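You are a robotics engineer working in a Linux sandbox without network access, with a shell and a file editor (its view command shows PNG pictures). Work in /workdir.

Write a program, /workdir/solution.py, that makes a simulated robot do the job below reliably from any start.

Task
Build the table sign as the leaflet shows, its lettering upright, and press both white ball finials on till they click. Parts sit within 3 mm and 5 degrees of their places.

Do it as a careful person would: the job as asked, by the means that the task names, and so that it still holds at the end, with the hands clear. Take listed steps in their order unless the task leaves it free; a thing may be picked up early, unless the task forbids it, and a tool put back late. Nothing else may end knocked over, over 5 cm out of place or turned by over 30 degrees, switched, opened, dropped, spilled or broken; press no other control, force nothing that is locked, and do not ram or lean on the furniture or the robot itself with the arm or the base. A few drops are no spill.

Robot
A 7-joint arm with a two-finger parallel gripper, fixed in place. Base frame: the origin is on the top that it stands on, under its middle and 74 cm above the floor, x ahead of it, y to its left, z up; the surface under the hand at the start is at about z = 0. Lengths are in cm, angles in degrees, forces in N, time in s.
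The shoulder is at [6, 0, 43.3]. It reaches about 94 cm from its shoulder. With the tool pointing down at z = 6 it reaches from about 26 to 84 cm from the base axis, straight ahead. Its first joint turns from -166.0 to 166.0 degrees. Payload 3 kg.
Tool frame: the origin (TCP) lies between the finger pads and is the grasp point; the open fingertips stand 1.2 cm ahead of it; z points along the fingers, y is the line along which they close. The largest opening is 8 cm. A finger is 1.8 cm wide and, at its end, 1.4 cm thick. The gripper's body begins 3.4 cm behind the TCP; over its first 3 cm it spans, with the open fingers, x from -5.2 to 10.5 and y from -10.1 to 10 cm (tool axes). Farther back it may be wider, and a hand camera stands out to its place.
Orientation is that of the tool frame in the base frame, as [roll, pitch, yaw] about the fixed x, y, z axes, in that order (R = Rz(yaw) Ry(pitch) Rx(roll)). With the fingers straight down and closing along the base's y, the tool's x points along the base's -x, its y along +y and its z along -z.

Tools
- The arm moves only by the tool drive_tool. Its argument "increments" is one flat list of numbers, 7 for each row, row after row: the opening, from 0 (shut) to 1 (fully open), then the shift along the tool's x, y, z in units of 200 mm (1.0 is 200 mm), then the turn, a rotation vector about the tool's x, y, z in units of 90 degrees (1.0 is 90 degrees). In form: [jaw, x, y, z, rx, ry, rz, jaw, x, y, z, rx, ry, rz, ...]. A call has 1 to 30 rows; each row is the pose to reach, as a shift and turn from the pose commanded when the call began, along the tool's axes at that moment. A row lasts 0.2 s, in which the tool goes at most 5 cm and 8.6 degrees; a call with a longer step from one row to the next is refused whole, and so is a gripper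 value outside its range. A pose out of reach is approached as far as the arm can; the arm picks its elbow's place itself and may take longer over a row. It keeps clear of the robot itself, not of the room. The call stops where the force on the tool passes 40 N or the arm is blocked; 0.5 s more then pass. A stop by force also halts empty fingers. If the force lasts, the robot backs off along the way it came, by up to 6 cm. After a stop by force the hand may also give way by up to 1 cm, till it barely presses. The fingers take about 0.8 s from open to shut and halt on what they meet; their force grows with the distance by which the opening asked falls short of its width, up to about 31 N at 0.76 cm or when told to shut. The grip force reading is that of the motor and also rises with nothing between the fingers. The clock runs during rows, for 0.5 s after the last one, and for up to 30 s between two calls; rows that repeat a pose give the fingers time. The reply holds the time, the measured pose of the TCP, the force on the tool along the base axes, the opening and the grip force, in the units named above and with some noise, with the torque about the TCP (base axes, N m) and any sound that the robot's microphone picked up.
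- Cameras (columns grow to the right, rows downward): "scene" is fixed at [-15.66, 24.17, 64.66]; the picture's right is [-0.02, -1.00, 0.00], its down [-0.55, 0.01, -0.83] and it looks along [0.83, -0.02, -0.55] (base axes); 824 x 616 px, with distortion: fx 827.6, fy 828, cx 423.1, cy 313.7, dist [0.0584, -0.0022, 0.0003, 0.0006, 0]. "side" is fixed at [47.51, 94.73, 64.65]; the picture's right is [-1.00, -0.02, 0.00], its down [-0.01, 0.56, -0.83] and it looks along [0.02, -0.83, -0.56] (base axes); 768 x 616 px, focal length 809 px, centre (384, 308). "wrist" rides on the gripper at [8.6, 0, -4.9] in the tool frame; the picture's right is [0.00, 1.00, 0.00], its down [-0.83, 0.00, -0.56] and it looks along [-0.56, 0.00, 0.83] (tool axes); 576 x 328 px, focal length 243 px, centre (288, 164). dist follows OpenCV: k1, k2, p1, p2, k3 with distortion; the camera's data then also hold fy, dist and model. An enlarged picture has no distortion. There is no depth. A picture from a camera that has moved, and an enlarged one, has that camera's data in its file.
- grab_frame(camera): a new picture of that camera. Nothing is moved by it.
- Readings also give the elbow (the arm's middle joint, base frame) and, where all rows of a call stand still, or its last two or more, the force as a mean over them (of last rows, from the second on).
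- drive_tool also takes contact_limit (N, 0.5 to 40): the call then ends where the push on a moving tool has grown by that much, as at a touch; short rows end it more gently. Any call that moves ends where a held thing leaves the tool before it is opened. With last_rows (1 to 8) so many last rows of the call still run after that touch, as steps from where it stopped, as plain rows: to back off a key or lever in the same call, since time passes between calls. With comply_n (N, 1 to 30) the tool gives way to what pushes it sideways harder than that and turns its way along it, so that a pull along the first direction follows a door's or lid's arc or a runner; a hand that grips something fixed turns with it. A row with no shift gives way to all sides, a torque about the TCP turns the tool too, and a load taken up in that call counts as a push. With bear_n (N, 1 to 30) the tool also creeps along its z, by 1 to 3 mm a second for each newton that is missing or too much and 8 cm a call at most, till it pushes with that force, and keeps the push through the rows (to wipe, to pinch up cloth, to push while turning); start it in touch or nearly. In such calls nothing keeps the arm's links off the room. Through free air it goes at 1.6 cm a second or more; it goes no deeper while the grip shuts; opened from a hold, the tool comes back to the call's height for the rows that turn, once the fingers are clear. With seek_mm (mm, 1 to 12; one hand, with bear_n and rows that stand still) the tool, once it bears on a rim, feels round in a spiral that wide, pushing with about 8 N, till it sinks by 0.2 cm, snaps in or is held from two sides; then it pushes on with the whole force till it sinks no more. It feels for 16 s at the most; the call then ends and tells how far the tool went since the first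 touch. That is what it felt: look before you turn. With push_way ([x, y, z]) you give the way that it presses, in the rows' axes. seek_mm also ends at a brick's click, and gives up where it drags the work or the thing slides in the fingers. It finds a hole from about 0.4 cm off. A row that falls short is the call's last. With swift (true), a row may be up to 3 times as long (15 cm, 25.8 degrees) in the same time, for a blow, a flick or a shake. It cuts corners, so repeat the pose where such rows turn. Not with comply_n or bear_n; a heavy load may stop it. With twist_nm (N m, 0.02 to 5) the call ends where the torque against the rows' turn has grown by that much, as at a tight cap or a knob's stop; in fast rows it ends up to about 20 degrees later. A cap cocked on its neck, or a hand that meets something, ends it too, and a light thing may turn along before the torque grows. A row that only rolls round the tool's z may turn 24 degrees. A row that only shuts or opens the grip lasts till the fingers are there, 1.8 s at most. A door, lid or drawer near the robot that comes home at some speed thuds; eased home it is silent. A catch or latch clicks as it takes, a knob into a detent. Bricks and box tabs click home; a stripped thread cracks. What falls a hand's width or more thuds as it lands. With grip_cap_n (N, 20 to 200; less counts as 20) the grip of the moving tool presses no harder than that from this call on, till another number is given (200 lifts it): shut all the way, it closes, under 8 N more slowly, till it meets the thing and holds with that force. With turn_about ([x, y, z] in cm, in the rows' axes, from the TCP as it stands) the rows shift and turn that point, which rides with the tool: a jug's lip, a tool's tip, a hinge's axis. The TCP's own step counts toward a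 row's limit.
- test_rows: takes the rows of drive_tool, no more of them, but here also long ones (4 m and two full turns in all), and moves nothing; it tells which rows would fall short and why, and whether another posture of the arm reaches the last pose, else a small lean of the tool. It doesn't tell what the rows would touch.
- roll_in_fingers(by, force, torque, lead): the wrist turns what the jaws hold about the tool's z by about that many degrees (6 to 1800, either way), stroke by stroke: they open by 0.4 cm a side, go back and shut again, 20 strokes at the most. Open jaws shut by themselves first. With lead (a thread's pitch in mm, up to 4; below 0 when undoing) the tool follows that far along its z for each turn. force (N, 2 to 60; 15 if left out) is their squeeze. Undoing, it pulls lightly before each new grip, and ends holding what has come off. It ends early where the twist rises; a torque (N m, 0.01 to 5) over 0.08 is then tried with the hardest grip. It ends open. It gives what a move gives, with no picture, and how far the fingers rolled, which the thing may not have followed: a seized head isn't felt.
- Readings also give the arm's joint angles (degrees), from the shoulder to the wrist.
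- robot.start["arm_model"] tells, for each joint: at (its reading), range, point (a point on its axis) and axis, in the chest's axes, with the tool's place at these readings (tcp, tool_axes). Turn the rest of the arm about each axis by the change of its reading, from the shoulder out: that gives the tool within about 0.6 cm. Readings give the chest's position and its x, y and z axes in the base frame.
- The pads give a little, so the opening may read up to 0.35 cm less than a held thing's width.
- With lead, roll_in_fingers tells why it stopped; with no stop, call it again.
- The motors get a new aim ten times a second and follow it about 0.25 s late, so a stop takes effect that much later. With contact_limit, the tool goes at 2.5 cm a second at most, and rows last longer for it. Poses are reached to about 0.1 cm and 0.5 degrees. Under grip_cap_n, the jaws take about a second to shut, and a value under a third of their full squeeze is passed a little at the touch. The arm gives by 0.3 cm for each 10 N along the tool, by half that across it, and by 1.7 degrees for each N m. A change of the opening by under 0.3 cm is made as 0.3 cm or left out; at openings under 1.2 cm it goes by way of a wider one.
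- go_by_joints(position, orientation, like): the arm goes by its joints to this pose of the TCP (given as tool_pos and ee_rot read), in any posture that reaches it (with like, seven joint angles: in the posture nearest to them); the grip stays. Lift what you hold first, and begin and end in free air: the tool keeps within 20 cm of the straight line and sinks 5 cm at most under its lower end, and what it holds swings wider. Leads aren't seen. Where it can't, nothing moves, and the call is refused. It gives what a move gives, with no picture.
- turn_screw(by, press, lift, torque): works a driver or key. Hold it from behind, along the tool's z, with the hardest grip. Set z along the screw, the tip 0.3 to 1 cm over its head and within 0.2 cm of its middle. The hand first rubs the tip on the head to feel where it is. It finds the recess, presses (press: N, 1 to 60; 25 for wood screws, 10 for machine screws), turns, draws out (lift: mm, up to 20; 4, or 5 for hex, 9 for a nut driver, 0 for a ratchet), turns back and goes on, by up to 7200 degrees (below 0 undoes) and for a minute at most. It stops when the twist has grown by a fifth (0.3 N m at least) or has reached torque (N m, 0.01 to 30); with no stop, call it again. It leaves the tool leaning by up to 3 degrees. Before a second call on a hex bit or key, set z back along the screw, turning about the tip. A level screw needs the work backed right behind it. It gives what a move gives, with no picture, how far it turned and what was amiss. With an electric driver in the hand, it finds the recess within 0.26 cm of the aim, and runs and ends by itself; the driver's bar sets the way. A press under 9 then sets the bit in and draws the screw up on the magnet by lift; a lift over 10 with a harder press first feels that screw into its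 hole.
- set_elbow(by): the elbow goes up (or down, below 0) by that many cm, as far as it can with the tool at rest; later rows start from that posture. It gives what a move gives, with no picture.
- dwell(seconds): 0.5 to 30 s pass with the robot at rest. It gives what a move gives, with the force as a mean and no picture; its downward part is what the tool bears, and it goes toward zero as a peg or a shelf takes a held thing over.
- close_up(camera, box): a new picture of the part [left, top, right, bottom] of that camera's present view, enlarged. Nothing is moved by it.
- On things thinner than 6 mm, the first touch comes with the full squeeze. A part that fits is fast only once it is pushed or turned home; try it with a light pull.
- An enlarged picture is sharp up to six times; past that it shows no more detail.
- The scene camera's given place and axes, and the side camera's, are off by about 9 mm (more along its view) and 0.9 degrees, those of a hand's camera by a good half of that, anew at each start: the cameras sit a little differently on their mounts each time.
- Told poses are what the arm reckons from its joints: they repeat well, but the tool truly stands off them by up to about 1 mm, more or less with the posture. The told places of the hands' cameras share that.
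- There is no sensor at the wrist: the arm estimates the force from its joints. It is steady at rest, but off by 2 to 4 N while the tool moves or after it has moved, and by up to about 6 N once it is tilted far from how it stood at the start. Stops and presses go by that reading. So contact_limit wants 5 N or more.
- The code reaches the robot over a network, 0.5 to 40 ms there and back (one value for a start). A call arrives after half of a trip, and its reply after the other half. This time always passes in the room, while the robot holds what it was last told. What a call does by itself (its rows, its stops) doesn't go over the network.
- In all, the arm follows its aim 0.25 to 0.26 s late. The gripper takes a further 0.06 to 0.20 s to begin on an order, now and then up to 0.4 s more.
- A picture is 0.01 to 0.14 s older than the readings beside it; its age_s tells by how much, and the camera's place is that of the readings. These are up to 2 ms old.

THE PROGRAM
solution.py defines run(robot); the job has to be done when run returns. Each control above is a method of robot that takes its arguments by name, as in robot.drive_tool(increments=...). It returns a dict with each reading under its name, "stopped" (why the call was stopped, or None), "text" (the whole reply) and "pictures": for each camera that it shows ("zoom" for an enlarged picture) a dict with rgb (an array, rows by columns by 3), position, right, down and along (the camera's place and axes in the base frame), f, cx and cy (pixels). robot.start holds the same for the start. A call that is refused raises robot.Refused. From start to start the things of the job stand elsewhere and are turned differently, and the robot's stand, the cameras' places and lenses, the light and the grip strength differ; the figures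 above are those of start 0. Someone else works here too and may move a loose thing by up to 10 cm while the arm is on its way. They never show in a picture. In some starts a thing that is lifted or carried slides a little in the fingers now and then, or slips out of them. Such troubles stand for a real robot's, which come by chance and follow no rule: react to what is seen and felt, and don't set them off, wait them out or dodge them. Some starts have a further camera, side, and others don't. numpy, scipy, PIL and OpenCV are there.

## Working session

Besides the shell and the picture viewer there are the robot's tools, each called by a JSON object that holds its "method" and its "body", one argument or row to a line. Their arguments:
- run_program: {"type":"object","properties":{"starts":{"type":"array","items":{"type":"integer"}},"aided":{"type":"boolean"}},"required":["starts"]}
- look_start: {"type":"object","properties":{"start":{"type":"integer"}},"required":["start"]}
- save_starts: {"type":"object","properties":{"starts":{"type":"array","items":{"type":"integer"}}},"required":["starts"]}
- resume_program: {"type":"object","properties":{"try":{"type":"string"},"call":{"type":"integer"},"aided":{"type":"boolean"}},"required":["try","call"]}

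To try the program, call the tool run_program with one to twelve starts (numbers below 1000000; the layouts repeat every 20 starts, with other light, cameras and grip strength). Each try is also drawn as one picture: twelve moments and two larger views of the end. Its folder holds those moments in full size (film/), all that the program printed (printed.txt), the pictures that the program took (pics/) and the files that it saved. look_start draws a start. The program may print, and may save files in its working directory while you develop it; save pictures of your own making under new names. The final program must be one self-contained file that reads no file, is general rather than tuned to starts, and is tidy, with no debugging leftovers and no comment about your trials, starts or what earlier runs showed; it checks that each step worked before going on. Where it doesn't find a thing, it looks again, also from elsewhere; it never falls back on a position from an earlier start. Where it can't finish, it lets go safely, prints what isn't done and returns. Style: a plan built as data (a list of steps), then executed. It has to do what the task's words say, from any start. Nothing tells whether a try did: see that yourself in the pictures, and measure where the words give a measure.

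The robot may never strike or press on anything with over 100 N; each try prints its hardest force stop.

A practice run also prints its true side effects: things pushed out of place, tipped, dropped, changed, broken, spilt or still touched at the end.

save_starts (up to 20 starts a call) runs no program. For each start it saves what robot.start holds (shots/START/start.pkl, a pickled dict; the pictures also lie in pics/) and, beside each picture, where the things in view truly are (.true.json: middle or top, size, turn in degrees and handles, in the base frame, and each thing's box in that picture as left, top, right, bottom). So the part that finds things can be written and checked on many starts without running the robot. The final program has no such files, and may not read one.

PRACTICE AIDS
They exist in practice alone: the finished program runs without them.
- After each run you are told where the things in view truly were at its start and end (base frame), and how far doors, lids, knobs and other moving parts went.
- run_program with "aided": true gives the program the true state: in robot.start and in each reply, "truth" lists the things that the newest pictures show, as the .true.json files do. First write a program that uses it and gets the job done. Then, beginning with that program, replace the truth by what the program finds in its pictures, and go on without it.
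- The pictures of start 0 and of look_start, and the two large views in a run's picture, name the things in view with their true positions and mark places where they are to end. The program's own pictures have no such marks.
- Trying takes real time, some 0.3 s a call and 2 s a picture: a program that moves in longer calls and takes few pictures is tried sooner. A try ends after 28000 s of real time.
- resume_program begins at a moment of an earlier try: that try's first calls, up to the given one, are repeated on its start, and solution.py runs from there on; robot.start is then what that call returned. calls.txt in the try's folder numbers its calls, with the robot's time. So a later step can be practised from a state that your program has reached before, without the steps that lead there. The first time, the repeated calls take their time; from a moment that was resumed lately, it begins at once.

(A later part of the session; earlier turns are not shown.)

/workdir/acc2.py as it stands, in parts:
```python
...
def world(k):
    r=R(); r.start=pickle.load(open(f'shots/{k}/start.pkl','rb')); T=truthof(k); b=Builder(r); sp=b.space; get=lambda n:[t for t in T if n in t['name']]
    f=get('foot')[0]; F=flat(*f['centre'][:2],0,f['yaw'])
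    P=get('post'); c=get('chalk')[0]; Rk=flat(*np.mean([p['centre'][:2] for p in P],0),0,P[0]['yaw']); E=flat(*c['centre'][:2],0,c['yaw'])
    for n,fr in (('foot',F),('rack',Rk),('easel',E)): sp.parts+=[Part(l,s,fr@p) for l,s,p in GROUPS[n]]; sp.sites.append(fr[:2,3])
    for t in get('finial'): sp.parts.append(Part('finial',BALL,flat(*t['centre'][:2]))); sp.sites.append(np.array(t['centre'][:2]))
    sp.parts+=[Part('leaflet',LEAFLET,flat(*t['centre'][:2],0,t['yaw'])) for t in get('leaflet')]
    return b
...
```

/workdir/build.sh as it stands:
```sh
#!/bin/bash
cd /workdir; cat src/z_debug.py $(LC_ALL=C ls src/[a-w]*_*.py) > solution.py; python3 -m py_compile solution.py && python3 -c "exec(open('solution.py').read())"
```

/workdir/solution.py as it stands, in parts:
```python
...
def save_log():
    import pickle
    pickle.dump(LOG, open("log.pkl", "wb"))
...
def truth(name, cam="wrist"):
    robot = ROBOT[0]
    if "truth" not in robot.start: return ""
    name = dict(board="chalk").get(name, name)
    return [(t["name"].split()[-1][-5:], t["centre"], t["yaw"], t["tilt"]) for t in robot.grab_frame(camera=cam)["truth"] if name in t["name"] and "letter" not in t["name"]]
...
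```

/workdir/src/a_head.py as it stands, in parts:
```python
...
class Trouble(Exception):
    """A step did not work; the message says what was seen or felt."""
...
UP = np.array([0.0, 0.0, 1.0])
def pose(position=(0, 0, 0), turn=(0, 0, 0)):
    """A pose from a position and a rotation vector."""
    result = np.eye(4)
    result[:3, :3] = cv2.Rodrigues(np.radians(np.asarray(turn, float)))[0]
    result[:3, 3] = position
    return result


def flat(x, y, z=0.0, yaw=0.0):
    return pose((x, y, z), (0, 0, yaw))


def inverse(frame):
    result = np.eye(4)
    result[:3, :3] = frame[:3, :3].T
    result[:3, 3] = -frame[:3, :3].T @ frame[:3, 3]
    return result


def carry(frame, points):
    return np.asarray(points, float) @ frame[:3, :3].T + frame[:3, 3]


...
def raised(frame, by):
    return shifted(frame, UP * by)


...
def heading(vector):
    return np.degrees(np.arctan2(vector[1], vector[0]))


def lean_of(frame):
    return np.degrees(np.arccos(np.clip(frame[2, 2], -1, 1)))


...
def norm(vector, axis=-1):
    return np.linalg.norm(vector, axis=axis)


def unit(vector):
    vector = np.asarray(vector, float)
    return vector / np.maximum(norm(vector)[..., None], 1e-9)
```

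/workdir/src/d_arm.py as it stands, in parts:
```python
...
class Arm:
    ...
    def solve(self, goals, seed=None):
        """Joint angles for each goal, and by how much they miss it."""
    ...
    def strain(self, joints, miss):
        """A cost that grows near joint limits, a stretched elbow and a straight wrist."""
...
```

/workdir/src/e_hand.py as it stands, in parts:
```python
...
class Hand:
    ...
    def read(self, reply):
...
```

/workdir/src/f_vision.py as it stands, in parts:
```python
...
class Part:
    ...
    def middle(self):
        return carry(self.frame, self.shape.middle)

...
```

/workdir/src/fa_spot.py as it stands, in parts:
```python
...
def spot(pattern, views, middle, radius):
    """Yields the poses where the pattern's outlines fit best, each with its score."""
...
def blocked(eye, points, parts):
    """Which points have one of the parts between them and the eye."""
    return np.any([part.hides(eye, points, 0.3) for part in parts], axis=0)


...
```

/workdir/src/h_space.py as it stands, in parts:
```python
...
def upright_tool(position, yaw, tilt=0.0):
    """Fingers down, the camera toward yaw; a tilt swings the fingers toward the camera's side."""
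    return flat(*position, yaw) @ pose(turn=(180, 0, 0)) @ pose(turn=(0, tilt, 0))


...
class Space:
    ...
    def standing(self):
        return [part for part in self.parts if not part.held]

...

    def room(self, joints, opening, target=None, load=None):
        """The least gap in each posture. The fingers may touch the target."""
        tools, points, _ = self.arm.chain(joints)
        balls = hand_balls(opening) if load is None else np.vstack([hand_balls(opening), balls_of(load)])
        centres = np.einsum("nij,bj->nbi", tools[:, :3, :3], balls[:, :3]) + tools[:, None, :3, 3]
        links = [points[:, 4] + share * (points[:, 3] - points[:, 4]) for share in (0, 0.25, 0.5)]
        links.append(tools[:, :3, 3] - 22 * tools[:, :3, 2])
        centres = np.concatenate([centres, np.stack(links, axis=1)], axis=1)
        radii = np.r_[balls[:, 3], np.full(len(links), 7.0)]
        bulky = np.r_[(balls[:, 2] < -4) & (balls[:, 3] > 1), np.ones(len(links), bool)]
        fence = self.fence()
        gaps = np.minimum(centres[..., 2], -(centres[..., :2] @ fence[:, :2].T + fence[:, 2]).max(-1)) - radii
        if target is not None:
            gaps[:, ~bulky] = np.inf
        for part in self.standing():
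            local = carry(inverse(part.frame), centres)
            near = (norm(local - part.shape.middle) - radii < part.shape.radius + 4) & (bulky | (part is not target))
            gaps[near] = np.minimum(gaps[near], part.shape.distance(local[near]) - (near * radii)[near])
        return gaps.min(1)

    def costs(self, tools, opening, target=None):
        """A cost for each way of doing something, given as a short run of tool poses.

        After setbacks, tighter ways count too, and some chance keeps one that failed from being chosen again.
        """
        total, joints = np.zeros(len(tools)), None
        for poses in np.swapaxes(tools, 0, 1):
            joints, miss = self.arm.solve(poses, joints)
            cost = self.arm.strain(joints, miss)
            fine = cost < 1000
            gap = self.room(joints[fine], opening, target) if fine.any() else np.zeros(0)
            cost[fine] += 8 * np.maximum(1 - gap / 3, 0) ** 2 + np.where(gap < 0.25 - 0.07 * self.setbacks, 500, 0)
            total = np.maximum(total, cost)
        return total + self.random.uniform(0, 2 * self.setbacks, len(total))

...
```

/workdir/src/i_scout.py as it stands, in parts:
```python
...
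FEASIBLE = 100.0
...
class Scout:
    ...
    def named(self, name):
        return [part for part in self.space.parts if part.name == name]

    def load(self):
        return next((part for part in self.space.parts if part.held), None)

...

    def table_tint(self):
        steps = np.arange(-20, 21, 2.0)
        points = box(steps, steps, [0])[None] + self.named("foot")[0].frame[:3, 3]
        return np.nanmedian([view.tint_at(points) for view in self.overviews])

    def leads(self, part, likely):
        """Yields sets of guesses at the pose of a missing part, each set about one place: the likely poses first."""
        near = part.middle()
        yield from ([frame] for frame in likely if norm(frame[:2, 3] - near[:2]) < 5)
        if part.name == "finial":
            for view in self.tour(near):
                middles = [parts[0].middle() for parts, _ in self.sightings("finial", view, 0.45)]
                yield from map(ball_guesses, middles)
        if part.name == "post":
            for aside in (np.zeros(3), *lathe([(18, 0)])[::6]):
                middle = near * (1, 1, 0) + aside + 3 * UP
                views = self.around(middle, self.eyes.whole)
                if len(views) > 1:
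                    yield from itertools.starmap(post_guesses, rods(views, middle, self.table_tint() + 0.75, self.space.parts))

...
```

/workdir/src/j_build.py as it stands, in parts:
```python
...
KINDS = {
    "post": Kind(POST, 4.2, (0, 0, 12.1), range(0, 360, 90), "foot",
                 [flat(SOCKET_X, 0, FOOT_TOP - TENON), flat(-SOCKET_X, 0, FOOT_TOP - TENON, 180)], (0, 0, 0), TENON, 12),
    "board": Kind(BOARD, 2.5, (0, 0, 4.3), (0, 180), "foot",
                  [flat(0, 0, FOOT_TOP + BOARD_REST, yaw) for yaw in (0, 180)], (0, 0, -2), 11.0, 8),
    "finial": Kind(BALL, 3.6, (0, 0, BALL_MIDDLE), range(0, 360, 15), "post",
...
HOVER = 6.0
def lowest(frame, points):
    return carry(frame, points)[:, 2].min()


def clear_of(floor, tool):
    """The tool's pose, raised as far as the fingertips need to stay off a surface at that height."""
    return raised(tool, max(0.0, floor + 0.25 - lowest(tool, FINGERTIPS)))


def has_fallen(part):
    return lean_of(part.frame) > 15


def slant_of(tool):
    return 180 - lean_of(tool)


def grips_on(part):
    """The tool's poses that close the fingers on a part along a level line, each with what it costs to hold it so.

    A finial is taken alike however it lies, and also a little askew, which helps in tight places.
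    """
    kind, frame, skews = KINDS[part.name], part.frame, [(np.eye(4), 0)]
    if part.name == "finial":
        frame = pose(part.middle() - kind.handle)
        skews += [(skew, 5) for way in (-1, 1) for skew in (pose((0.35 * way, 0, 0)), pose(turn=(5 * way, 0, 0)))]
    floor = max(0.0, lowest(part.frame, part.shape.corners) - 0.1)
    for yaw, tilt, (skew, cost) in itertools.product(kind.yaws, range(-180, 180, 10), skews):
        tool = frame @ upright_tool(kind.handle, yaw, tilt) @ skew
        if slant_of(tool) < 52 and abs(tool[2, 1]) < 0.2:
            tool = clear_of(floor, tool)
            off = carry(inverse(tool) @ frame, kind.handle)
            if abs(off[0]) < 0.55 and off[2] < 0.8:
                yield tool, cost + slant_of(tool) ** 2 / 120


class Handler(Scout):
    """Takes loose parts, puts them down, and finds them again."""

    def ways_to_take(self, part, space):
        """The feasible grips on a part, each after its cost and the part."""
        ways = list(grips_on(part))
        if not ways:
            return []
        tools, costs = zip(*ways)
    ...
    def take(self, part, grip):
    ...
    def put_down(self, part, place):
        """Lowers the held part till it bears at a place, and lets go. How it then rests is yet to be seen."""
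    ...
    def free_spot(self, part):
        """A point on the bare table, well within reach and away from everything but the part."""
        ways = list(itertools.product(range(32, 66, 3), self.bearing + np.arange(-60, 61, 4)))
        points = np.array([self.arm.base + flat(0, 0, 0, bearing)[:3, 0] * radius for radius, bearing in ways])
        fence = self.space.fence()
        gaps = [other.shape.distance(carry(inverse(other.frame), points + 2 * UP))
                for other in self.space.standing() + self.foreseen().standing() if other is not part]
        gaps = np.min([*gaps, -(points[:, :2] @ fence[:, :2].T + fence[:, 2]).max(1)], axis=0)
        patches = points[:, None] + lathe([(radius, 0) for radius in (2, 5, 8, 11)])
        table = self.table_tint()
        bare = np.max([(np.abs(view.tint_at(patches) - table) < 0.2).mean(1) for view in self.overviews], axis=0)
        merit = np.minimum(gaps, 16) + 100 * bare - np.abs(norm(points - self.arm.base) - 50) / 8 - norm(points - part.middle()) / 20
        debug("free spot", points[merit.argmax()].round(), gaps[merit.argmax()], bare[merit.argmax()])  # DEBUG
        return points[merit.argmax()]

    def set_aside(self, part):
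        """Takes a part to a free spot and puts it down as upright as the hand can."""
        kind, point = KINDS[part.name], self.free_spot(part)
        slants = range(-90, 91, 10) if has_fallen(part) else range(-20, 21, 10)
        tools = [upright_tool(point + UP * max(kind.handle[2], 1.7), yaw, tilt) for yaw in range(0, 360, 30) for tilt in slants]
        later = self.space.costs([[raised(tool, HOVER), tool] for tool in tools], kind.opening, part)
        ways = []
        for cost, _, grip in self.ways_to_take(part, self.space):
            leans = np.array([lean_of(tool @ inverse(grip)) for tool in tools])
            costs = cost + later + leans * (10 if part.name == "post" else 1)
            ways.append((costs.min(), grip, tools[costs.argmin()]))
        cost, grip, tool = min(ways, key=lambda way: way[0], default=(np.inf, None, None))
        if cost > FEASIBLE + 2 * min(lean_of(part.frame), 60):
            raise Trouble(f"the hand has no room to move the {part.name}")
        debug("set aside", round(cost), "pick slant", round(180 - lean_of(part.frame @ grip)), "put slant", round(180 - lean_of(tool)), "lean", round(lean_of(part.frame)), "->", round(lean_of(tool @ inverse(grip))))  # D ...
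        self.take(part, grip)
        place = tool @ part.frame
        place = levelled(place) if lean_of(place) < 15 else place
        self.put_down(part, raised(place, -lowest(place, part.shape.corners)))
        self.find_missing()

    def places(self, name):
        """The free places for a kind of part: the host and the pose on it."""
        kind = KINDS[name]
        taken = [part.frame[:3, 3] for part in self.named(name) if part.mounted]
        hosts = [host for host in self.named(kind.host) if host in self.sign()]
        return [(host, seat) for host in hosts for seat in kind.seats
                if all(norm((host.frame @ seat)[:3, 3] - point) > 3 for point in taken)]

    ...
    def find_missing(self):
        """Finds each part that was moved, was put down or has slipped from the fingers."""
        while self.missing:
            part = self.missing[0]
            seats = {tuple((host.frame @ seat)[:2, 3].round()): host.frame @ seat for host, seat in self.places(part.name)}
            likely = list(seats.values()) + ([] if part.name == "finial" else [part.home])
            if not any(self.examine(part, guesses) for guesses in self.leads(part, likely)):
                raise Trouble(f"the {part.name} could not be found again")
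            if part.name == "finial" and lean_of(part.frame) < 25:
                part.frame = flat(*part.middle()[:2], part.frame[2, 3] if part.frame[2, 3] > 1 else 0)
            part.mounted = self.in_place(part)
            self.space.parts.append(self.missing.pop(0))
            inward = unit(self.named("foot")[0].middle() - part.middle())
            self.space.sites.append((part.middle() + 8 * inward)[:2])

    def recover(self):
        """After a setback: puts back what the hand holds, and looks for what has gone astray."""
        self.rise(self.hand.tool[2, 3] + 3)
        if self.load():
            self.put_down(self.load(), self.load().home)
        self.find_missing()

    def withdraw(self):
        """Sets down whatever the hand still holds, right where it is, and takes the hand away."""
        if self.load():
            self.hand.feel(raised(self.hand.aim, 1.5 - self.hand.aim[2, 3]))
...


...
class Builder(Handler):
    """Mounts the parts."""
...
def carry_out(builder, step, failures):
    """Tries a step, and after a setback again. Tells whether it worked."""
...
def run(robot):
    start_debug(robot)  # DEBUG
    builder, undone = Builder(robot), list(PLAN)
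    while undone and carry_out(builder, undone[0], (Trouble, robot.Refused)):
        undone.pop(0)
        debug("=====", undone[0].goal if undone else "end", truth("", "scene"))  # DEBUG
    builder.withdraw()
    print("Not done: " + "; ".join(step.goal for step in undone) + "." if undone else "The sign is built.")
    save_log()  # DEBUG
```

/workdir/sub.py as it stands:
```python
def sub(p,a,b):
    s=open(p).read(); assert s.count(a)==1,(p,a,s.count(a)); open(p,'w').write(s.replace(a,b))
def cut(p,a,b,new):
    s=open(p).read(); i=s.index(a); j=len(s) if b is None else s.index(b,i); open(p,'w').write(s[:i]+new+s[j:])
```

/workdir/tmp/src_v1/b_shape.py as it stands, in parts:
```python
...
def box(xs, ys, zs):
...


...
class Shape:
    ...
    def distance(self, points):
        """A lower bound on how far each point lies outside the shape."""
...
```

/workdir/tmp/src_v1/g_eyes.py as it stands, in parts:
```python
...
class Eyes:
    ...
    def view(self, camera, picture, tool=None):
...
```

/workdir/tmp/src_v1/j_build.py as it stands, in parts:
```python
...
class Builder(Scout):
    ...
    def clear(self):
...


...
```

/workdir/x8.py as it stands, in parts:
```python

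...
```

View /workdir/tmp/a.png

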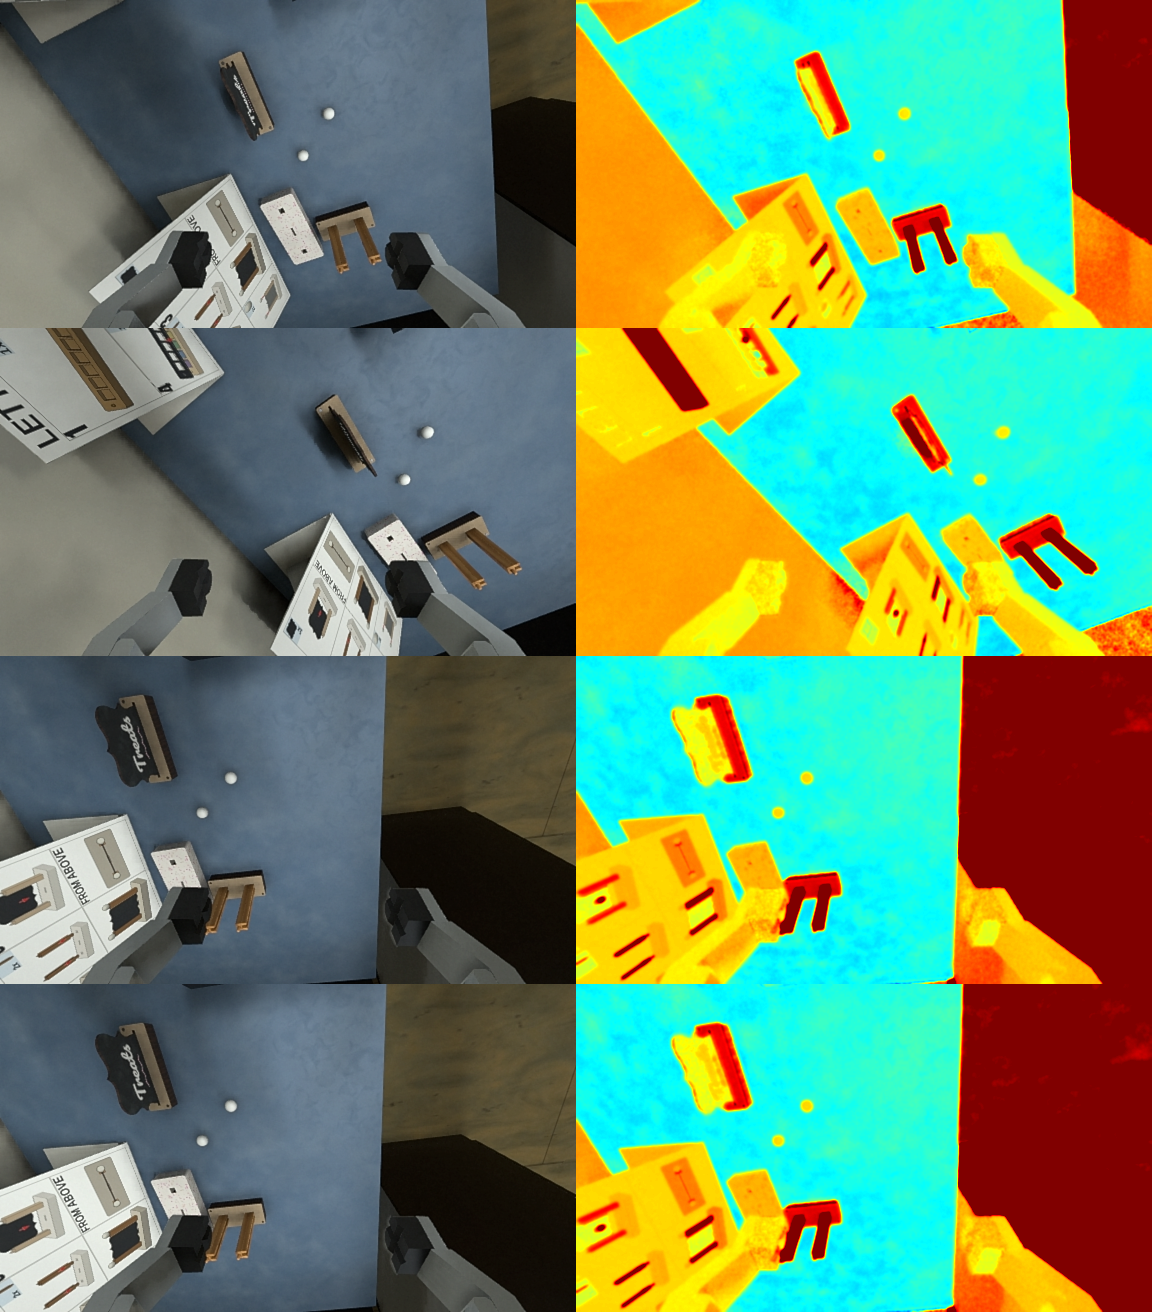

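```bash
cd /workdir; cat > e1.py <<'E'
from sub import *
cut('src/i_scout.py','    def table_tint(self):','    def leads(','''    def table_tint(self):
        """The tint of the table, from where it shows close round the foot and the stands."""
        steps = np.arange(-10, 11, 2.0)
        points = np.vstack([carry(self.named(name)[0].frame, box(steps, steps, [0])) for name in ("foot", "rack", "easel")])
        tints = [view.tint_at(points[None])[0][~blocked(view.eye, points, self.space.standing())] for view in self.overviews]
        return np.nanmedian(np.concatenate(tints))

''')
cut('src/j_build.py','def grips_on(part):','class Handler','''def grips_on(part):
    """The tool's poses that close the fingers on a part along a level line, each with what it costs to hold it so.

    A finial is taken alike however it lies, and also a little askew, which helps in tight places.
    A fallen post may be taken anywhere along its shaft.
    """
    kind, frame = KINDS[part.name], part.frame
    handles, skews = [(kind.handle, 0)], [(np.eye(4), 0)]
    if part.name == "finial":
        frame = pose(part.middle() - kind.handle)
        skews += [(skew, 5) for way in (-1, 1) for skew in (pose((0.35 * way, 0, 0)), pose(turn=(5 * way, 0, 0)))]
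    if part.name == "post" and has_fallen(part):
        handles += [(kind.handle - UP * lower, lower) for lower in (2, 4, 6, 8)]
    floor = max(0.0, lowest(part.frame, part.shape.corners) - 0.1)
    for (handle, cost), (skew, more), yaw, tilt in itertools.product(handles, skews, kind.yaws, range(-180, 180, 10)):
        tool = frame @ upright_tool(handle, yaw, tilt) @ skew
        if slant_of(tool) < 52 and abs(tool[2, 1]) < 0.2:
            tool = clear_of(floor, tool)
            off = carry(inverse(tool) @ frame, handle)
            if abs(off[0]) < 0.55 and off[2] < 0.8:
                yield tool, cost + more + slant_of(tool) ** 2 / 120


''')
cut('src/j_build.py','        merit = np.minimum(gaps, 16)','        debug("free spot"','''        merit = 2 * np.minimum(gaps, 16) + 60 * bare - np.abs(norm(points - self.arm.base) - 50) / 4
        merit += self.space.chance(len(points)) - norm(points - part.middle()) / 10
''')
cut('src/j_build.py','    def set_aside(self, part):','        self.take(part, grip)\n        place = tool','''    def way_aside(self, part):
        """The grip on a part, and the tool's pose at a free spot, that leave it as upright as the hand can.

        A post that cannot be stood up from where it lies is laid down at the spot.
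        """
        point, ways = self.free_spot(part), []
        slants = range(-90, 91, 10) if has_fallen(part) else range(-20, 21, 10)
        tools = [upright_tool(point, yaw, tilt) for yaw in range(0, 360, 30) for tilt in slants]

        @functools.lru_cache(None)
        def costs_at(height):
            runs = [[raised(tool, height + HOVER), raised(tool, height)] for tool in tools]
            return self.space.costs(runs, KINDS[part.name].opening, part)

        for cost, _, grip in self.ways_to_take(part, self.space):
            leans = np.array([lean_of(tool @ inverse(grip)) for tool in tools])
            if part.name == "post":
                costs = np.select([leans < 5, np.abs(leans - 90) < 5], [costs_at(round(grip[2, 3])), costs_at(1.7) + 90], np.inf)
            else:
                costs = costs_at(1.7) + leans
            ways.append((cost + costs.min(), grip, tools[costs.argmin()]))
        cost, grip, tool = min(ways, key=lambda way: way[0], default=(np.inf, None, None))
        if cost > 3 * FEASIBLE:
            raise Trouble(f"the hand has no room to move the {part.name}")
        debug("set aside", round(cost), "pick slant", round(180 - lean_of(part.frame @ grip)), "handle %.1f" % grip[2, 3], "put slant", round(180 - lean_of(tool)), "lean", round(lean_of(part.frame)), "->", round(lean_of(tool @ inverse(grip))))  # DEBUG
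        return grip, tool

    def set_aside(self, part):
        grip, tool = self.way_aside(part)
''')
sub('src/h_space.py','''    def costs(self, tools, opening, target=None):
        """A cost for each way of doing something, given as a short run of tool poses.

        After setbacks, tighter ways count too, and some chance keeps one that failed from being chosen again.
        """''','''    def chance(self, count):
        """Small random costs after setbacks, so that a way that failed is not chosen again and again."""
        return self.random.uniform(0, 2 * self.setbacks, count)

    def costs(self, tools, opening, target=None):
        """A cost for each way of doing something, given as a short run of tool poses. After setbacks, tighter ones count."""''')
sub('src/h_space.py','total + self.random.uniform(0, 2 * self.setbacks, len(total))','total + self.chance(len(total))')
E
python3 e1.py; ./build.sh; cat acc.py | head -20
cat > t8.py <<'E'
exec(open('/workdir/acc2.py').read().split("if __name__=='__main__':\n  for k in range(20):\n    b=")[0])
import sys
MSG=[]
def debug(*a):
    if a[0] in('set aside',): MSG.append(' '.join(map(str,a)))
class V:
    def tint_at(s,p): return np.zeros(p.shape[:2])
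Builder.table_tint=lambda s:0
rnd=np.random.default_rng(0)
ok=[0,0,0]
for k in range(0,20):
    b=world(k); b.overviews=[V()]; b.bearing=heading(b.named('foot')[0].middle()-b.arm.base)
    post=b.named('post')[0]; home=post.frame
    for n in range(3):
        while True:
            c=home[:3,3]+(b.named('foot')[0].middle()-home[:3,3])*rnd.uniform(0,1)+rnd.normal(0,7,3); roll=rnd.choice([0,90,180,270]); c[2]=1.1 if roll%180==0 else 0.9
            post.frame=flat(*c,rnd.uniform(0,360))@pose(turn=(0,90,0))@flat(0,0,-7.3,roll)
            pts=carry(post.frame,np.c_[np.zeros((15,2)),np.arange(15)])
            if min(o.shape.distance(carry(inverse(o.frame),pts)).min() for o in b.space.parts if o is not post)>1.2: break
        t0=time.time(); MSG.clear()
        try: g,t=b.way_aside(post); ok[int(lean_of(t@inverse(g))>45)]+=1
        except Trouble as e: MSG.append(str(e)); ok[2]+=1
        print(k,c.round(),'r%.0f'%norm(c-b.arm.base),MSG,'%.1fs'%(time.time()-t0),flush=True)
print(ok)
E
python3 t8.py
```

```text
exec(open('/workdir/off.py').read())
import pickle,json,sys,time
def truthof(k):
    T={}
    for f in glob.glob(f'shots/{k}/pics/*.true.json'):
        j=json.load(open(f)); j=j if isinstance(j,list) else j.get('things',j)
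        for t in j: T[(t['name'],tuple(np.round(t['centre'][:2])))]=t
    return list(T.values())
if __name__=='__main__':
  for k in range(20):
    st=pickle.load(open(f'shots/{k}/start.pkl','rb')); T=truthof(k)
    arm=Arm(st); sp=Space(arm); get=lambda n:[t for t in T if n in t['name']]
    f=get('foot')[0]; F=flat(*f['centre'][:2],0,f['yaw'])
    P=get('post'); b=get('chalk')[0]; R=flat(*np.mean([p['centre'][:2] for p in P],0),0,P[0]['yaw']); E=flat(*b['centre'][:2],0,b['yaw'])
    balls=[Part('finial',BALL,flat(*t['centre'][:2])) for t in get('finial')]
    sp.sites=[np.array(s) for s in [st['tool_pos'][:2],F[:2,3],R[:2,3],E[:2,3]]+[x.frame[:2,3] for x in balls]]
    sp.parts+=[Part('foot',FOOT,F),Part('rack',RACK,R),Part('easel',EASEL,E)]+[Part('post',POST,F@s) for s in KINDS['post'].seats]+[Part('board',BOARD,F@KINDS['board'].seats[0])]+balls
    sp.parts+=[Part('leaflet',LEAFLET,flat(*t['centre'][:2],0,t['yaw'])) for t in get('leaflet')]
    out=[]
    for ball in balls:
0 [57. 36.  1.] r63 ['set aside 3 pick slant 10 handle 12.1 put slant 80 lean 90 -> 0'] 2.5s
0 [66. 27.  1.] r65 ['set aside 3 pick slant 10 handle 12.1 put slant 80 lean 90 -> 0'] 1.9s
0 [53. 39.  1.] r61 ['set aside 17 pick slant 10 handle 6.1 put slant 80 lean 90 -> 0'] 1.5s
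1 [51. 45.  1.] r63 ['set aside 101 pick slant 0 handle 4.1 put slant 0 lean 90 -> 90'] 2.2s
1 [73. 34.  1.] r75 ['the hand has no room to move the post'] 0.4s
1 [41. 40.  1.] r53 ['set aside 101 pick slant 20 handle 8.1 put slant 20 lean 90 -> 90'] 2.6s
2 [ 43. -28.   1.] r46 ['set aside 11 pick slant 10 handle 12.1 put slant 80 lean 90 -> 0'] 3.1s
2 [ 55. -13.   1.] r51 ['the hand has no room to move the post'] 0.4s
2 [ 44. -32.   1.] r49 ['set aside 14 pick slant 10 handle 12.1 put slant 80 lean 90 -> 0'] 3.1s
3 [23. 43.  1.] r46 ['set aside 9 pick slant 20 handle 12.1 put slant 70 lean 90 -> 0'] 2.0s
3 [47. 72.  1.] r83 ['the hand has no room to move the post'] 0.4s
3 [14. 59.  1.] r60 ['set aside 3 pick slant 0 handle 12.1 put slant 90 lean 90 -> 0'] 3.0s
4 [20. 33.  1.] r36 ['set aside 6 pick slant 20 handle 12.1 put slant 70 lean 90 -> 0'] 2.9s
4 [53. 37.  1.] r60 ['set aside 2 pick slant 10 handle 12.1 put slant 80 lean 90 -> 0'] 3.0s
4 [61. 35.  1.] r65 ['set aside 1 pick slant 0 handle 12.1 put slant 90 lean 90 -> 0'] 2.8s
5 [31. 70.  1.] r74 ['set aside 98 pick slant 10 handle 6.1 put slant 10 lean 90 -> 90'] 2.2s
5 [ 7. 80.  1.] r80 ['the hand has no room to move the post'] 0.4s
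5 [-3. 61.  1.] r62 ['the hand has no room to move the post'] 0.4s
6 [20. 21.  1.] r25 ['the hand has no room to move the post'] 0.5s
6 [16. 65.  1.] r66 ['the hand has no room to move the post'] 0.4s
6 [15. 51.  1.] r52 ['set aside 103 pick slant 10 handle 6.1 put slant 10 lean 90 -> 90'] 2.2s
7 [ 41. -51.   1.] r61 ['the hand has no room to move the post'] 0.6s
7 [ 21. -69.   1.] r71 ['the hand has no room to move the post'] 0.5s
7 [ 25. -77.   1.] r79 ['the hand has no room to move the post'] 0.4s
8 [46. 17.  1.] r43 ['the hand has no room to move the post'] 1.2s
8 [47. 23.  1.] r47 ['set aside 117 pick slant 30 handle 4.1 put slant 30 lean 90 -> 90'] 1.5s
8 [28. 25.  1.] r34 ['set aside 117 pick slant 20 handle 6.1 put slant 20 lean 90 -> 90'] 2.3s
9 [49. 27.  1.] r51 ['set aside 8 pick slant 20 handle 12.1 put slant 70 lean 90 -> 0'] 2.3s
9 [55. 44.  1.] r66 ['the hand has no room to move the post'] 0.5s
9 [55. 20.  1.] r53 ['set aside 8 pick slant 10 handle 12.1 put slant 80 lean 90 -> 0'] 2.4s
10 [21. 51.  1.] r53 ['set aside 97 pick slant 10 handle 10.1 put slant 10 lean 90 -> 90'] 3.3s
10 [20. 51.  1.] r53 ['set aside 99 pick slant 0 handle 8.1 put slant 0 lean 90 -> 90'] 3.1s
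10 [19. 51.  1.] r53 ['set aside 99 pick slant 10 handle 10.1 put slant 10 lean 90 -> 90'] 3.9s
11 [ 0. 59.  1.] r59 ['set aside 6 pick slant 0 handle 12.1 put slant 90 lean 90 -> 0'] 2.2s
11 [ 3. 59.  1.] r59 ['set aside 101 pick slant 10 handle 4.1 put slant 10 lean 90 -> 90'] 1.4s
11 [14. 89.  1.] r89 ['the hand has no room to move the post'] 0.3s
12 [-10.  60.   1.] r62 ['the hand has no room to move the post'] 0.3s
12 [ 5. 69.  1.] r69 ['set aside 12 pick slant 10 handle 8.1 put slant 80 lean 90 -> 0'] 2.1s
12 [13. 43.  1.] r44 ['set aside 3 pick slant 10 handle 12.1 put slant 80 lean 90 -> 0'] 3.4s
13 [ 8. 42.  1.] r42 ['set aside 8 pick slant 10 handle 12.1 put slant 80 lean 90 -> 0'] 3.5s
13 [ 7. 74.  1.] r74 ['the hand has no room to move the post'] 0.6s
13 [29. 55.  1.] r60 ['set aside 8 pick slant 0 handle 12.1 put slant 90 lean 90 -> 0'] 2.5s
14 [ 8. 62.  1.] r62 ['set aside 2 pick slant 0 handle 12.1 put slant 90 lean 90 -> 0'] 3.1s
14 [17. 39.  1.] r40 ['the hand has no room to move the post'] 0.4s
14 [16. 69.  1.] r70 ['set aside 0 pick slant 0 handle 12.1 put slant 90 lean 90 -> 0'] 2.5s
15 [ 6. 61.  1.] r61 ['set aside 8 pick slant 10 handle 8.1 put slant 80 lean 90 -> 0'] 2.4s
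15 [-3. 57.  1.] r58 ['set aside 4 pick slant 0 handle 12.1 put slant 90 lean 90 -> 0'] 2.6s
15 [11. 56.  1.] r57 ['set aside 18 pick slant 10 handle 6.1 put slant 80 lean 90 -> 0'] 1.5s
16 [35. 80.  1.] r85 ['the hand has no room to move the post'] 0.3s
16 [15. 63.  1.] r63 ['set aside 9 pick slant 0 handle 10.1 put slant 90 lean 90 -> 0'] 2.7s
16 [16. 83.  1.] r84 ['the hand has no room to move the post'] 0.4s
17 [ 4. 75.  1.] r75 ['the hand has no room to move the post'] 0.4s
17 [-3. 58.  1.] r59 ['the hand has no room to move the post'] 0.4s
17 [17. 47.  1.] r49 ['set aside 7 pick slant 10 handle 12.1 put slant 80 lean 90 -> 0'] 2.9s
18 [ 3. 59.  1.] r59 ['the hand has no room to move the post'] 0.5s
18 [ 9. 63.  1.] r63 ['set aside 13 pick slant 10 handle 8.1 put slant 80 lean 90 -> 0'] 2.0s
18 [17. 63.  1.] r64 ['the hand has no room to move the post'] 0.4s
19 [ 8. 59.  1.] r59 ['set aside 5 pick slant 10 handle 12.1 put slant 80 lean 90 -> 0'] 2.7s
19 [-2. 72.  1.] r72 ['the hand has no room to move the post'] 0.3s
19 [-6. 61.  1.] r62 ['set aside 7 pick slant 20 handle 12.1 put slant 70 lean 90 -> 0'] 1.4s
[27, 10, 23]
```

```bash
cd /workdir; python3 - <<'E'
from sub import *
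sub('t8.py',"t0=time.time(); MSG.clear()","t0=time.time(); MSG.clear(); S=list(b.space.sites); b.space.sites.append((post.middle()+8*unit(b.named('foot')[0].middle()-post.middle()))[:2])")
sub('t8.py',"except Trouble as e: MSG.append(str(e)); ok[2]+=1","""except Trouble as e:
            ok[2]+=1; sp=b.space
            tools=np.array([g[0] for g in grips_on(post)]); j,miss=b.arm.solve(tools); st=b.arm.strain(j,miss); gap=sp.room(j,4.2,post)
            for m in np.argsort(-(np.minimum(gap,1)-(st>100)*9))[:1]:
                gs={}
                for p in [None]+sp.standing():
                    s2=copy.copy(sp); s2.parts=[p] if p else []; nm=p.name if p else 'fence'; gs[nm]=min(gs.get(nm,99),s2.room(j[m:m+1],4.2,post)[0])
                MSG.append('NONE strain %.0f gap %.2f slant %.0f'%(st[m],gap[m],slant_of(tools[m]))); MSG.append({a:round(float(g),1) for a,g in gs.items() if g<0.5})
        b.space.sites=S""")
E
python3 t8.py | grep -v "set aside"
```

```text
1 [73. 34.  1.] r75 ['NONE strain 2 gap 0.25 slant 40', {'rack': 0.2}] 0.6s
2 [ 55. -13.   1.] r51 ['NONE strain 0 gap 0.20 slant 20', {'foot': 0.2, 'rack': 0.4}] 0.6s
3 [47. 72.  1.] r83 ['NONE strain 1013 gap 1.31 slant 30', {}] 0.6s
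5 [ 7. 80.  1.] r80 ['NONE strain 4 gap -2.01 slant 20', {'fence': -2.0, 'plinth': -2.0, 'mast': -2.0, 'foot': -2.0, 'rack': -2.0, 'post': -2.0, 'easel': -2.0, 'board': -2.0, 'finial': -2.0}] 0.6s
6 [20. 21.  1.] r25 ['NONE strain 3 gap -0.16 slant 10', {'plinth': 0.1, 'board': -0.2}] 0.6s
6 [16. 65.  1.] r66 ['NONE strain 0 gap -0.12 slant 10', {'fence': -0.1, 'plinth': -0.1, 'mast': -0.1, 'foot': -0.1, 'rack': -0.1, 'post': -0.1, 'easel': -0.1, 'board': -0.1, 'finial': -0.1}] 0.6s
7 [ 41. -51.   1.] r61 ['NONE strain 4 gap 0.05 slant 40', {'fence': 0.0, 'plinth': 0.0, 'mast': 0.0, 'foot': 0.0, 'rack': 0.0, 'post': 0.0, 'easel': 0.0, 'board': 0.0, 'finial': 0.0}] 0.6s
7 [ 21. -69.   1.] r71 ['NONE strain 0 gap -1.18 slant 10', {'fence': 0.3, 'plinth': 0.3, 'mast': 0.3, 'foot': -1.2, 'rack': 0.3, 'post': 0.3, 'easel': 0.3, 'board': 0.3, 'finial': 0.3}] 0.6s
7 [ 25. -77.   1.] r79 ['NONE strain 3 gap -2.14 slant 20', {'fence': -2.1, 'plinth': -2.1, 'mast': -2.1, 'foot': -2.1, 'rack': -2.1, 'post': -2.1, 'easel': -2.1, 'board': -2.1, 'finial': -2.1}] 0.6s
8 [46. 17.  1.] r43 ['NONE strain 4 gap 0.51 slant 10', {}] 1.3s
9 [55. 44.  1.] r66 ['NONE strain 0 gap -1.47 slant 10', {'fence': -1.5, 'plinth': -1.5, 'mast': -1.5, 'foot': -1.5, 'rack': -1.5, 'post': -1.5, 'easel': -1.5, 'board': -1.5, 'finial': -1.5, 'leaflet': -1.5}] 0.6s
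11 [14. 89.  1.] r89 ['NONE strain 1020 gap 1.16 slant 20', {}] 0.6s
13 [ 7. 74.  1.] r74 ['NONE strain 0 gap -0.15 slant 0', {'fence': -0.1, 'plinth': -0.1, 'mast': -0.1, 'foot': -0.1, 'rack': -0.1, 'post': -0.1, 'easel': -0.1, 'board': -0.1, 'finial': -0.1}] 0.7s
14 [17. 39.  1.] r40 ['NONE strain 3 gap -1.19 slant 10', {'foot': -1.2}] 0.7s
16 [35. 80.  1.] r85 ['NONE strain 4 gap -3.75 slant 20', {'post': -3.7}] 0.7s
16 [16. 83.  1.] r84 ['NONE strain 1014 gap 0.34 slant 30', {'rack': 0.3}] 0.6s
17 [ 4. 75.  1.] r75 ['NONE strain 2 gap 0.20 slant 10', {'fence': 0.2, 'plinth': 0.2, 'mast': 0.2, 'foot': 0.2, 'rack': 0.2, 'post': 0.2, 'easel': 0.2, 'board': 0.2, 'finial': 0.2, 'leaflet': 0.2}] 0.6s
17 [-3. 58.  1.] r59 ['NONE strain 0 gap -1.18 slant 0', {'fence': -0.9, 'plinth': -0.9, 'mast': -0.9, 'foot': -1.2, 'rack': -0.9, 'post': -0.9, 'easel': -0.9, 'board': -0.9, 'finial': -0.9, 'leaflet': -0.9}] 0.6s
18 [ 3. 59.  1.] r59 ['NONE strain 0 gap -0.65 slant 10', {'fence': -0.6, 'plinth': -0.6, 'mast': -0.6, 'foot': -0.6, 'rack': -0.6, 'post': -0.6, 'easel': -0.6, 'board': -0.6, 'finial': -0.6, 'leaflet': -0.6}] 0.7s
18 [17. 63.  1.] r64 ['NONE strain 0 gap -1.47 slant 10', {'rack': -1.5, 'post': -1.4}] 0.8s
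[27, 13, 20]
```

```bash
cd /workdir; cat > e1.py <<'E'
from sub import *
sub('src/j_build.py','''            inward = unit(self.named("foot")[0].middle() - part.middle())
            self.space.sites.append((part.middle() + 8 * inward)[:2])
''','')
sub('src/j_build.py','''            self.put_down(self.load(), self.load().home)
        self.find_missing()
''','''            self.put_down(self.load(), self.load().home)
        self.find_missing()
        self.space.widen()
''')
sub('src/h_space.py','''    def room(self, joints''','''    def widen(self):
        """Takes in the places where parts now lie, a little more of them after each setback."""
        middle = np.mean(self.sites, axis=0)
        points = [part.middle()[:2] for part in self.standing() if part.name in KINDS]
        self.sites += [point + (10 - 2 * self.setbacks) * unit(middle - point) for point in points]

    def room(self, joints''')
sub('t8.py',"b.space.sites.append((post.middle()+8*unit(b.named('foot')[0].middle()-post.middle()))[:2])","b.space.setbacks=4; b.space.widen()")
E
python3 e1.py; python3 t8.py | grep -v "set aside"
```

```text
3 [47. 72.  1.] r83 ['NONE strain 1014 gap 3.55 slant 20', {}] 0.6s
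6 [20. 21.  1.] r25 ['NONE strain 3 gap -0.16 slant 10', {'plinth': 0.1, 'board': -0.2}] 0.6s
7 [ 21. -69.   1.] r71 ['NONE strain 0 gap -0.98 slant 0', {'foot': -1.0}] 0.6s
8 [46. 17.  1.] r43 ['NONE strain 4 gap 0.51 slant 10', {}] 2.5s
11 [14. 89.  1.] r89 ['NONE strain 1020 gap 1.16 slant 20', {}] 0.6s
14 [17. 39.  1.] r40 ['NONE strain 3 gap -1.19 slant 10', {'foot': -1.2}] 0.6s
16 [35. 80.  1.] r85 ['NONE strain 4 gap -3.75 slant 20', {'post': -3.7}] 0.6s
16 [16. 83.  1.] r84 ['NONE strain 1014 gap 0.47 slant 40', {'rack': 0.5}] 0.6s
17 [-3. 58.  1.] r59 ['NONE strain 0 gap -1.11 slant 10', {'foot': -1.1}] 0.6s
18 [17. 63.  1.] r64 ['NONE strain 0 gap -1.47 slant 10', {'rack': -1.5, 'post': -1.4}] 0.6s
[44, 6, 10]
```

```bash
cd /workdir; cat > e1.py <<'E'
from sub import *
cut('src/j_build.py','    while undone and carry_out','    save_log()','''    try:
        while undone and carry_out(builder, undone[0], (Trouble, robot.Refused)):
            undone.pop(0)
            debug("=====", undone[0].goal if undone else "end", truth("", "scene"))  # DEBUG
    finally:
        builder.withdraw()
        print("Not done: " + "; ".join(step.goal for step in undone) + "." if undone else "The sign is built.")
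''')
E
python3 e1.py; ./build.sh; cat x8.py >> solution.py
```

```text
(no output)
```

{"method": "run_program", "body": {
  "starts": [19,7,12,3,1,9],
  "aided": true
}}

```text
start 19: the program ran to its end; ended at 597 s after 419 calls; force stops 0; side effects: none; picture: runs/017_start19/film.png
truly, at the start (base frame, cm): terrazzo sign foot middle [9.6, 42.2, 1.6], turned -58.0 degrees; grooved post middle [15.3, 67.5, 8.0], turned 0.0 degrees; grooved post middle [21.7, 67.5, 8.0], turned 0.0 degrees; treats chalkboard middle [27.5, 32.0, 7.2], turned -90.0 degrees; white ball finial middle [32.4, 57.4, 1.1], turned -10.0 degrees; white ball finial middle [24.0, 36.3, 1.1], turned -76.0 degrees
truly, at the end (base frame, cm): terrazzo sign foot middle [9.6, 42.2, 1.6], turned -58.0 degrees; grooved post middle [6.1, 47.8, 8.7], turned 121.0 degrees; grooved post middle [13.1, 36.5, 8.7], turned -58.0 degrees; treats chalkboard middle [9.6, 42.2, 9.2], turned -58.0 degrees; white ball finial middle [13.3, 36.1, 16.1], turned 28.0 degrees; white ball finial middle [5.8, 48.3, 16.1], turned -134.0 degrees; pink letter block middle [20.3, 9.0, 1.5], turned -90.0 degrees; leaflet middle [49.4, 51.7, 13.3], turned -90.0 degrees
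Setback while trying to stand the first post in the foot: the post is not in the fingers.
Setback while trying to put the first finial on: the finial is not in the fingers.
The sign is built.

start 7: the program ran to its end; ended at 1042 s after 474 calls; force stops 0; side effects: none; picture: runs/017_start7/film.png
truly, at the start (base frame, cm): terrazzo sign foot middle [23.8, -61.1, 1.6], turned 30.0 degrees; grooved post middle [36.9, -65.6, 8.0], turned -135.0 degrees; grooved post middle [32.4, -70.2, 8.0], turned -135.0 degrees; treats chalkboard middle [3.2, -49.2, 7.2], turned 135.0 degrees; white ball finial middle [6.0, -28.6, 1.1], turned 75.0 degrees; white ball finial middle [32.5, -45.0, 1.1], turned 171.0 degrees
truly, at the end (base frame, cm): terrazzo sign foot middle [23.8, -61.1, 1.6], turned 30.0 degrees; grooved post middle [36.9, -65.6, 8.0], turned -135.0 degrees; grooved post middle [30.5, -22.9, 0.9], turned -30.0 degrees; treats chalkboard middle [3.2, -49.2, 7.2], turned 135.0 degrees; white ball finial middle [6.0, -28.6, 1.1], turned 75.0 degrees; white ball finial middle [32.5, -45.0, 1.1], turned 171.0 degrees
Setback while trying to stand the first post in the foot: the post is not in the fingers.
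Setback while trying to stand the first post in the foot: the hand has no room to move the post.
Setback while trying to stand the first post in the foot: the hand has no room to move the post.
Setback while trying to stand the first post in the foot: the post could not be found again.
Setback while trying to stand the first post in the foot: the post could not be found again.
Setback while trying to stand the first post in the foot: the post could not be found again.
Not done: stand the first post in the foot; stand the second post in the foot; slide the board down the grooves; put the first finial on; have the first finial click home; put the second finial on; have the second finial click home; check the finished sign.

start 12: the program ran to its end; ended at 281 s after 160 calls; force stops 0; side effects: none; picture: runs/017_start12/film.png
truly, at the start (base frame, cm): terrazzo sign foot middle [8.1, 58.8, 1.6], turned 175.0 degrees; grooved post middle [15.3, 72.5, 8.0], turned 0.0 degrees; grooved post middle [21.7, 72.5, 8.0], turned 0.0 degrees; treats chalkboard middle [27.5, 37.0, 7.2], turned -90.0 degrees; white ball finial middle [38.3, 27.7, 1.1], turned -143.0 degrees; white ball finial middle [28.4, 64.8, 1.1], turned -31.0 degrees
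truly, at the end (base frame, cm): terrazzo sign foot middle [8.1, 58.8, 1.6], turned 175.0 degrees; grooved post middle [21.4, 68.0, 1.1], turned -180.0 degrees; grooved post middle [21.7, 72.5, 8.0], turned 0.0 degrees; treats chalkboard middle [27.5, 37.0, 7.2], turned -90.0 degrees; white ball finial middle [38.3, 27.7, 1.1], turned -143.0 degrees; white ball finial middle [28.4, 64.8, 1.1], turned -31.0 degrees; leaflet middle [49.5, 60.7, 13.3], turned -94.0 degrees
Setback while trying to stand the first post in the foot: the post is not in the fingers.
Setback while trying to stand the first post in the foot: the post is not in the fingers.
Setback while trying to stand the first post in the foot: the hand has no room to move the post.
Setback while trying to stand the first post in the foot: the hand has no room to move the post.
Setback while trying to stand the first post in the foot: the hand has no room to move the post.
Setback while trying to stand the first post in the foot: the fingers met something on the way to the post.
Not done: stand the first post in the foot; stand the second post in the foot; slide the board down the grooves; put the first finial on; have the first finial click home; put the second finial on; have the second finial click home; check the finished sign.

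start 3: the program ran to its end; ended at 2076 s after 1243 calls; force stops 0; side effects: none; picture: runs/017_start3/film.png
truly, at the start (base frame, cm): terrazzo sign foot middle [30.7, 64.5, 1.6], turned 93.0 degrees; grooved post middle [15.3, 67.5, 8.0], turned 0.0 degrees; grooved post middle [21.7, 67.5, 8.0], turned 0.0 degrees; treats chalkboard middle [27.5, 32.0, 7.2], turned -90.0 degrees; white ball finial middle [14.3, 40.9, 1.1], turned -5.0 degrees; white ball finial middle [22.1, 47.6, 1.1], turned -110.0 degrees
truly, at the end (base frame, cm): terrazzo sign foot middle [30.7, 64.5, 1.6], turned 93.0 degrees; grooved post middle [31.0, 57.9, 8.7], turned -87.0 degrees; grooved post middle [30.3, 71.2, 8.7], turned 93.0 degrees; treats chalkboard middle [30.6, 64.6, 9.2], turned -87.0 degrees; white ball finial middle [30.3, 71.7, 16.1], turned 152.0 degrees; white ball finial middle [11.1, 5.8, 1.2], turned 4.0 degrees
Setback while trying to stand the first post in the foot: the post is not in the fingers.
Setback while trying to put the first finial on: the finial is not as it was seen.
Setback while trying to put the first finial on: the finial is not in the fingers.
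Setback while trying to put the second finial on: the finial is not as it was seen.
Setback while trying to put the second finial on: the finial could not be found again.
Setback while trying to put the second finial on: the finial could not be found again.
Setback while trying to put the second finial on: the finial could not be found again.
Setback while trying to put the second finial on: the finial could not be found again.
Setback while trying to put the second finial on: the finial could not be found again.
Not done: put the second finial on; have the second finial click home; check the finished sign.

start 1: the program ran to its end; ended at 966 s after 528 calls; force stops 0; side effects: none; picture: runs/017_start1/film.png
truly, at the start (base frame, cm): terrazzo sign foot middle [54.4, 24.3, 1.6], turned 127.0 degrees; grooved post middle [62.1, 40.4, 8.0], turned -45.0 degrees; grooved post middle [66.6, 35.9, 8.0], turned -45.0 degrees; treats chalkboard middle [45.6, 6.7, 7.2], turned -135.0 degrees; white ball finial middle [45.1, 19.5, 1.1], turned -17.0 degrees; white ball finial middle [33.4, 29.9, 1.1], turned -69.0 degrees; leaflet middle [74.9, 8.2, 13.3], turned -139.0 degrees; pink letter block middle [24.3, -4.5, 1.5], turned -135.0 degrees; yellow letter block middle [19.8, 0.7, 1.5], turned -45.0 degrees; red letter block middle [20.3, -9.0, 1.5], turned 45.0 degrees; purple letter block middle [15.7, -4.1, 1.5], turned -135.0 degrees
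truly, at the end (base frame, cm): terrazzo sign foot middle [54.4, 24.3, 1.6], turned 127.0 degrees; grooved post middle [62.9, 37.6, 3.4], turned 136.0 degrees; grooved post middle [66.6, 35.9, 8.0], turned -48.0 degrees; treats chalkboard middle [45.6, 6.7, 7.2], turned -135.0 degrees; white ball finial middle [45.1, 19.5, 1.1], turned -17.0 degrees; white ball finial middle [33.4, 29.9, 1.1], turned -69.0 degrees; leaflet middle [74.9, 8.2, 13.3], turned -139.0 degrees
Setback while trying to stand the first post in the foot: the post is not in the fingers.
Setback while trying to stand the first post in the foot: the post is not in the fingers.
Setback while trying to stand the first post in the foot: the post could not be found again.
Setback while trying to stand the first post in the foot: the post could not be found again.
Setback while trying to stand the first post in the foot: the post could not be found again.
Setback while trying to stand the first post in the foot: the post could not be found again.
Not done: stand the first post in the foot; stand the second post in the foot; slide the board down the grooves; put the first finial on; have the first finial click home; put the second finial on; have the second finial click home; check the finished sign.

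start 9: the program ran to its end; ended at 412 s after 208 calls; force stops 0; side effects: none; picture: runs/017_start9/film.png
truly, at the start (base frame, cm): terrazzo sign foot middle [40.5, 15.8, 1.6], turned -101.0 degrees; grooved post middle [58.5, 29.8, 8.0], turned -45.0 degrees; grooved post middle [63.1, 25.3, 8.0], turned -45.0 degrees; treats chalkboard middle [42.1, -3.9, 7.2], turned -135.0 degrees; white ball finial middle [28.8, 7.5, 1.1], turned 18.0 degrees; white ball finial middle [47.9, 5.2, 1.1], turned -49.0 degrees; leaflet middle [61.6, -4.6, 13.3], turned -132.0 degrees
truly, at the end (base frame, cm): terrazzo sign foot middle [40.5, 15.8, 1.6], turned -101.0 degrees; grooved post middle [58.5, 29.8, 8.0], turned -45.0 degrees; grooved post middle [40.3, 43.1, 1.1], turned -60.0 degrees; treats chalkboard middle [42.1, -3.9, 7.2], turned -135.0 degrees; white ball finial middle [28.8, 7.5, 1.1], turned 18.0 degrees; white ball finial middle [47.9, 5.2, 1.1], turned -49.0 degrees
Setback while trying to stand the first post in the foot: the post is not in the fingers.
Setback while trying to stand the first post in the foot: the post is not in the fingers.
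Setback while trying to stand the first post in the foot: there is no free way for the arm.
Setback while trying to stand the first post in the foot: there is no free way for the arm.
Setback while trying to stand the first post in the foot: there is no free way for the arm.
Setback while trying to stand the first post in the foot: the post is not in the fingers.
Not done: stand the first post in the foot; stand the second post in the foot; slide the board down the grooves; put the first finial on; have the first finial click home; put the second finial on; have the second finial click home; check the finished sign.
```

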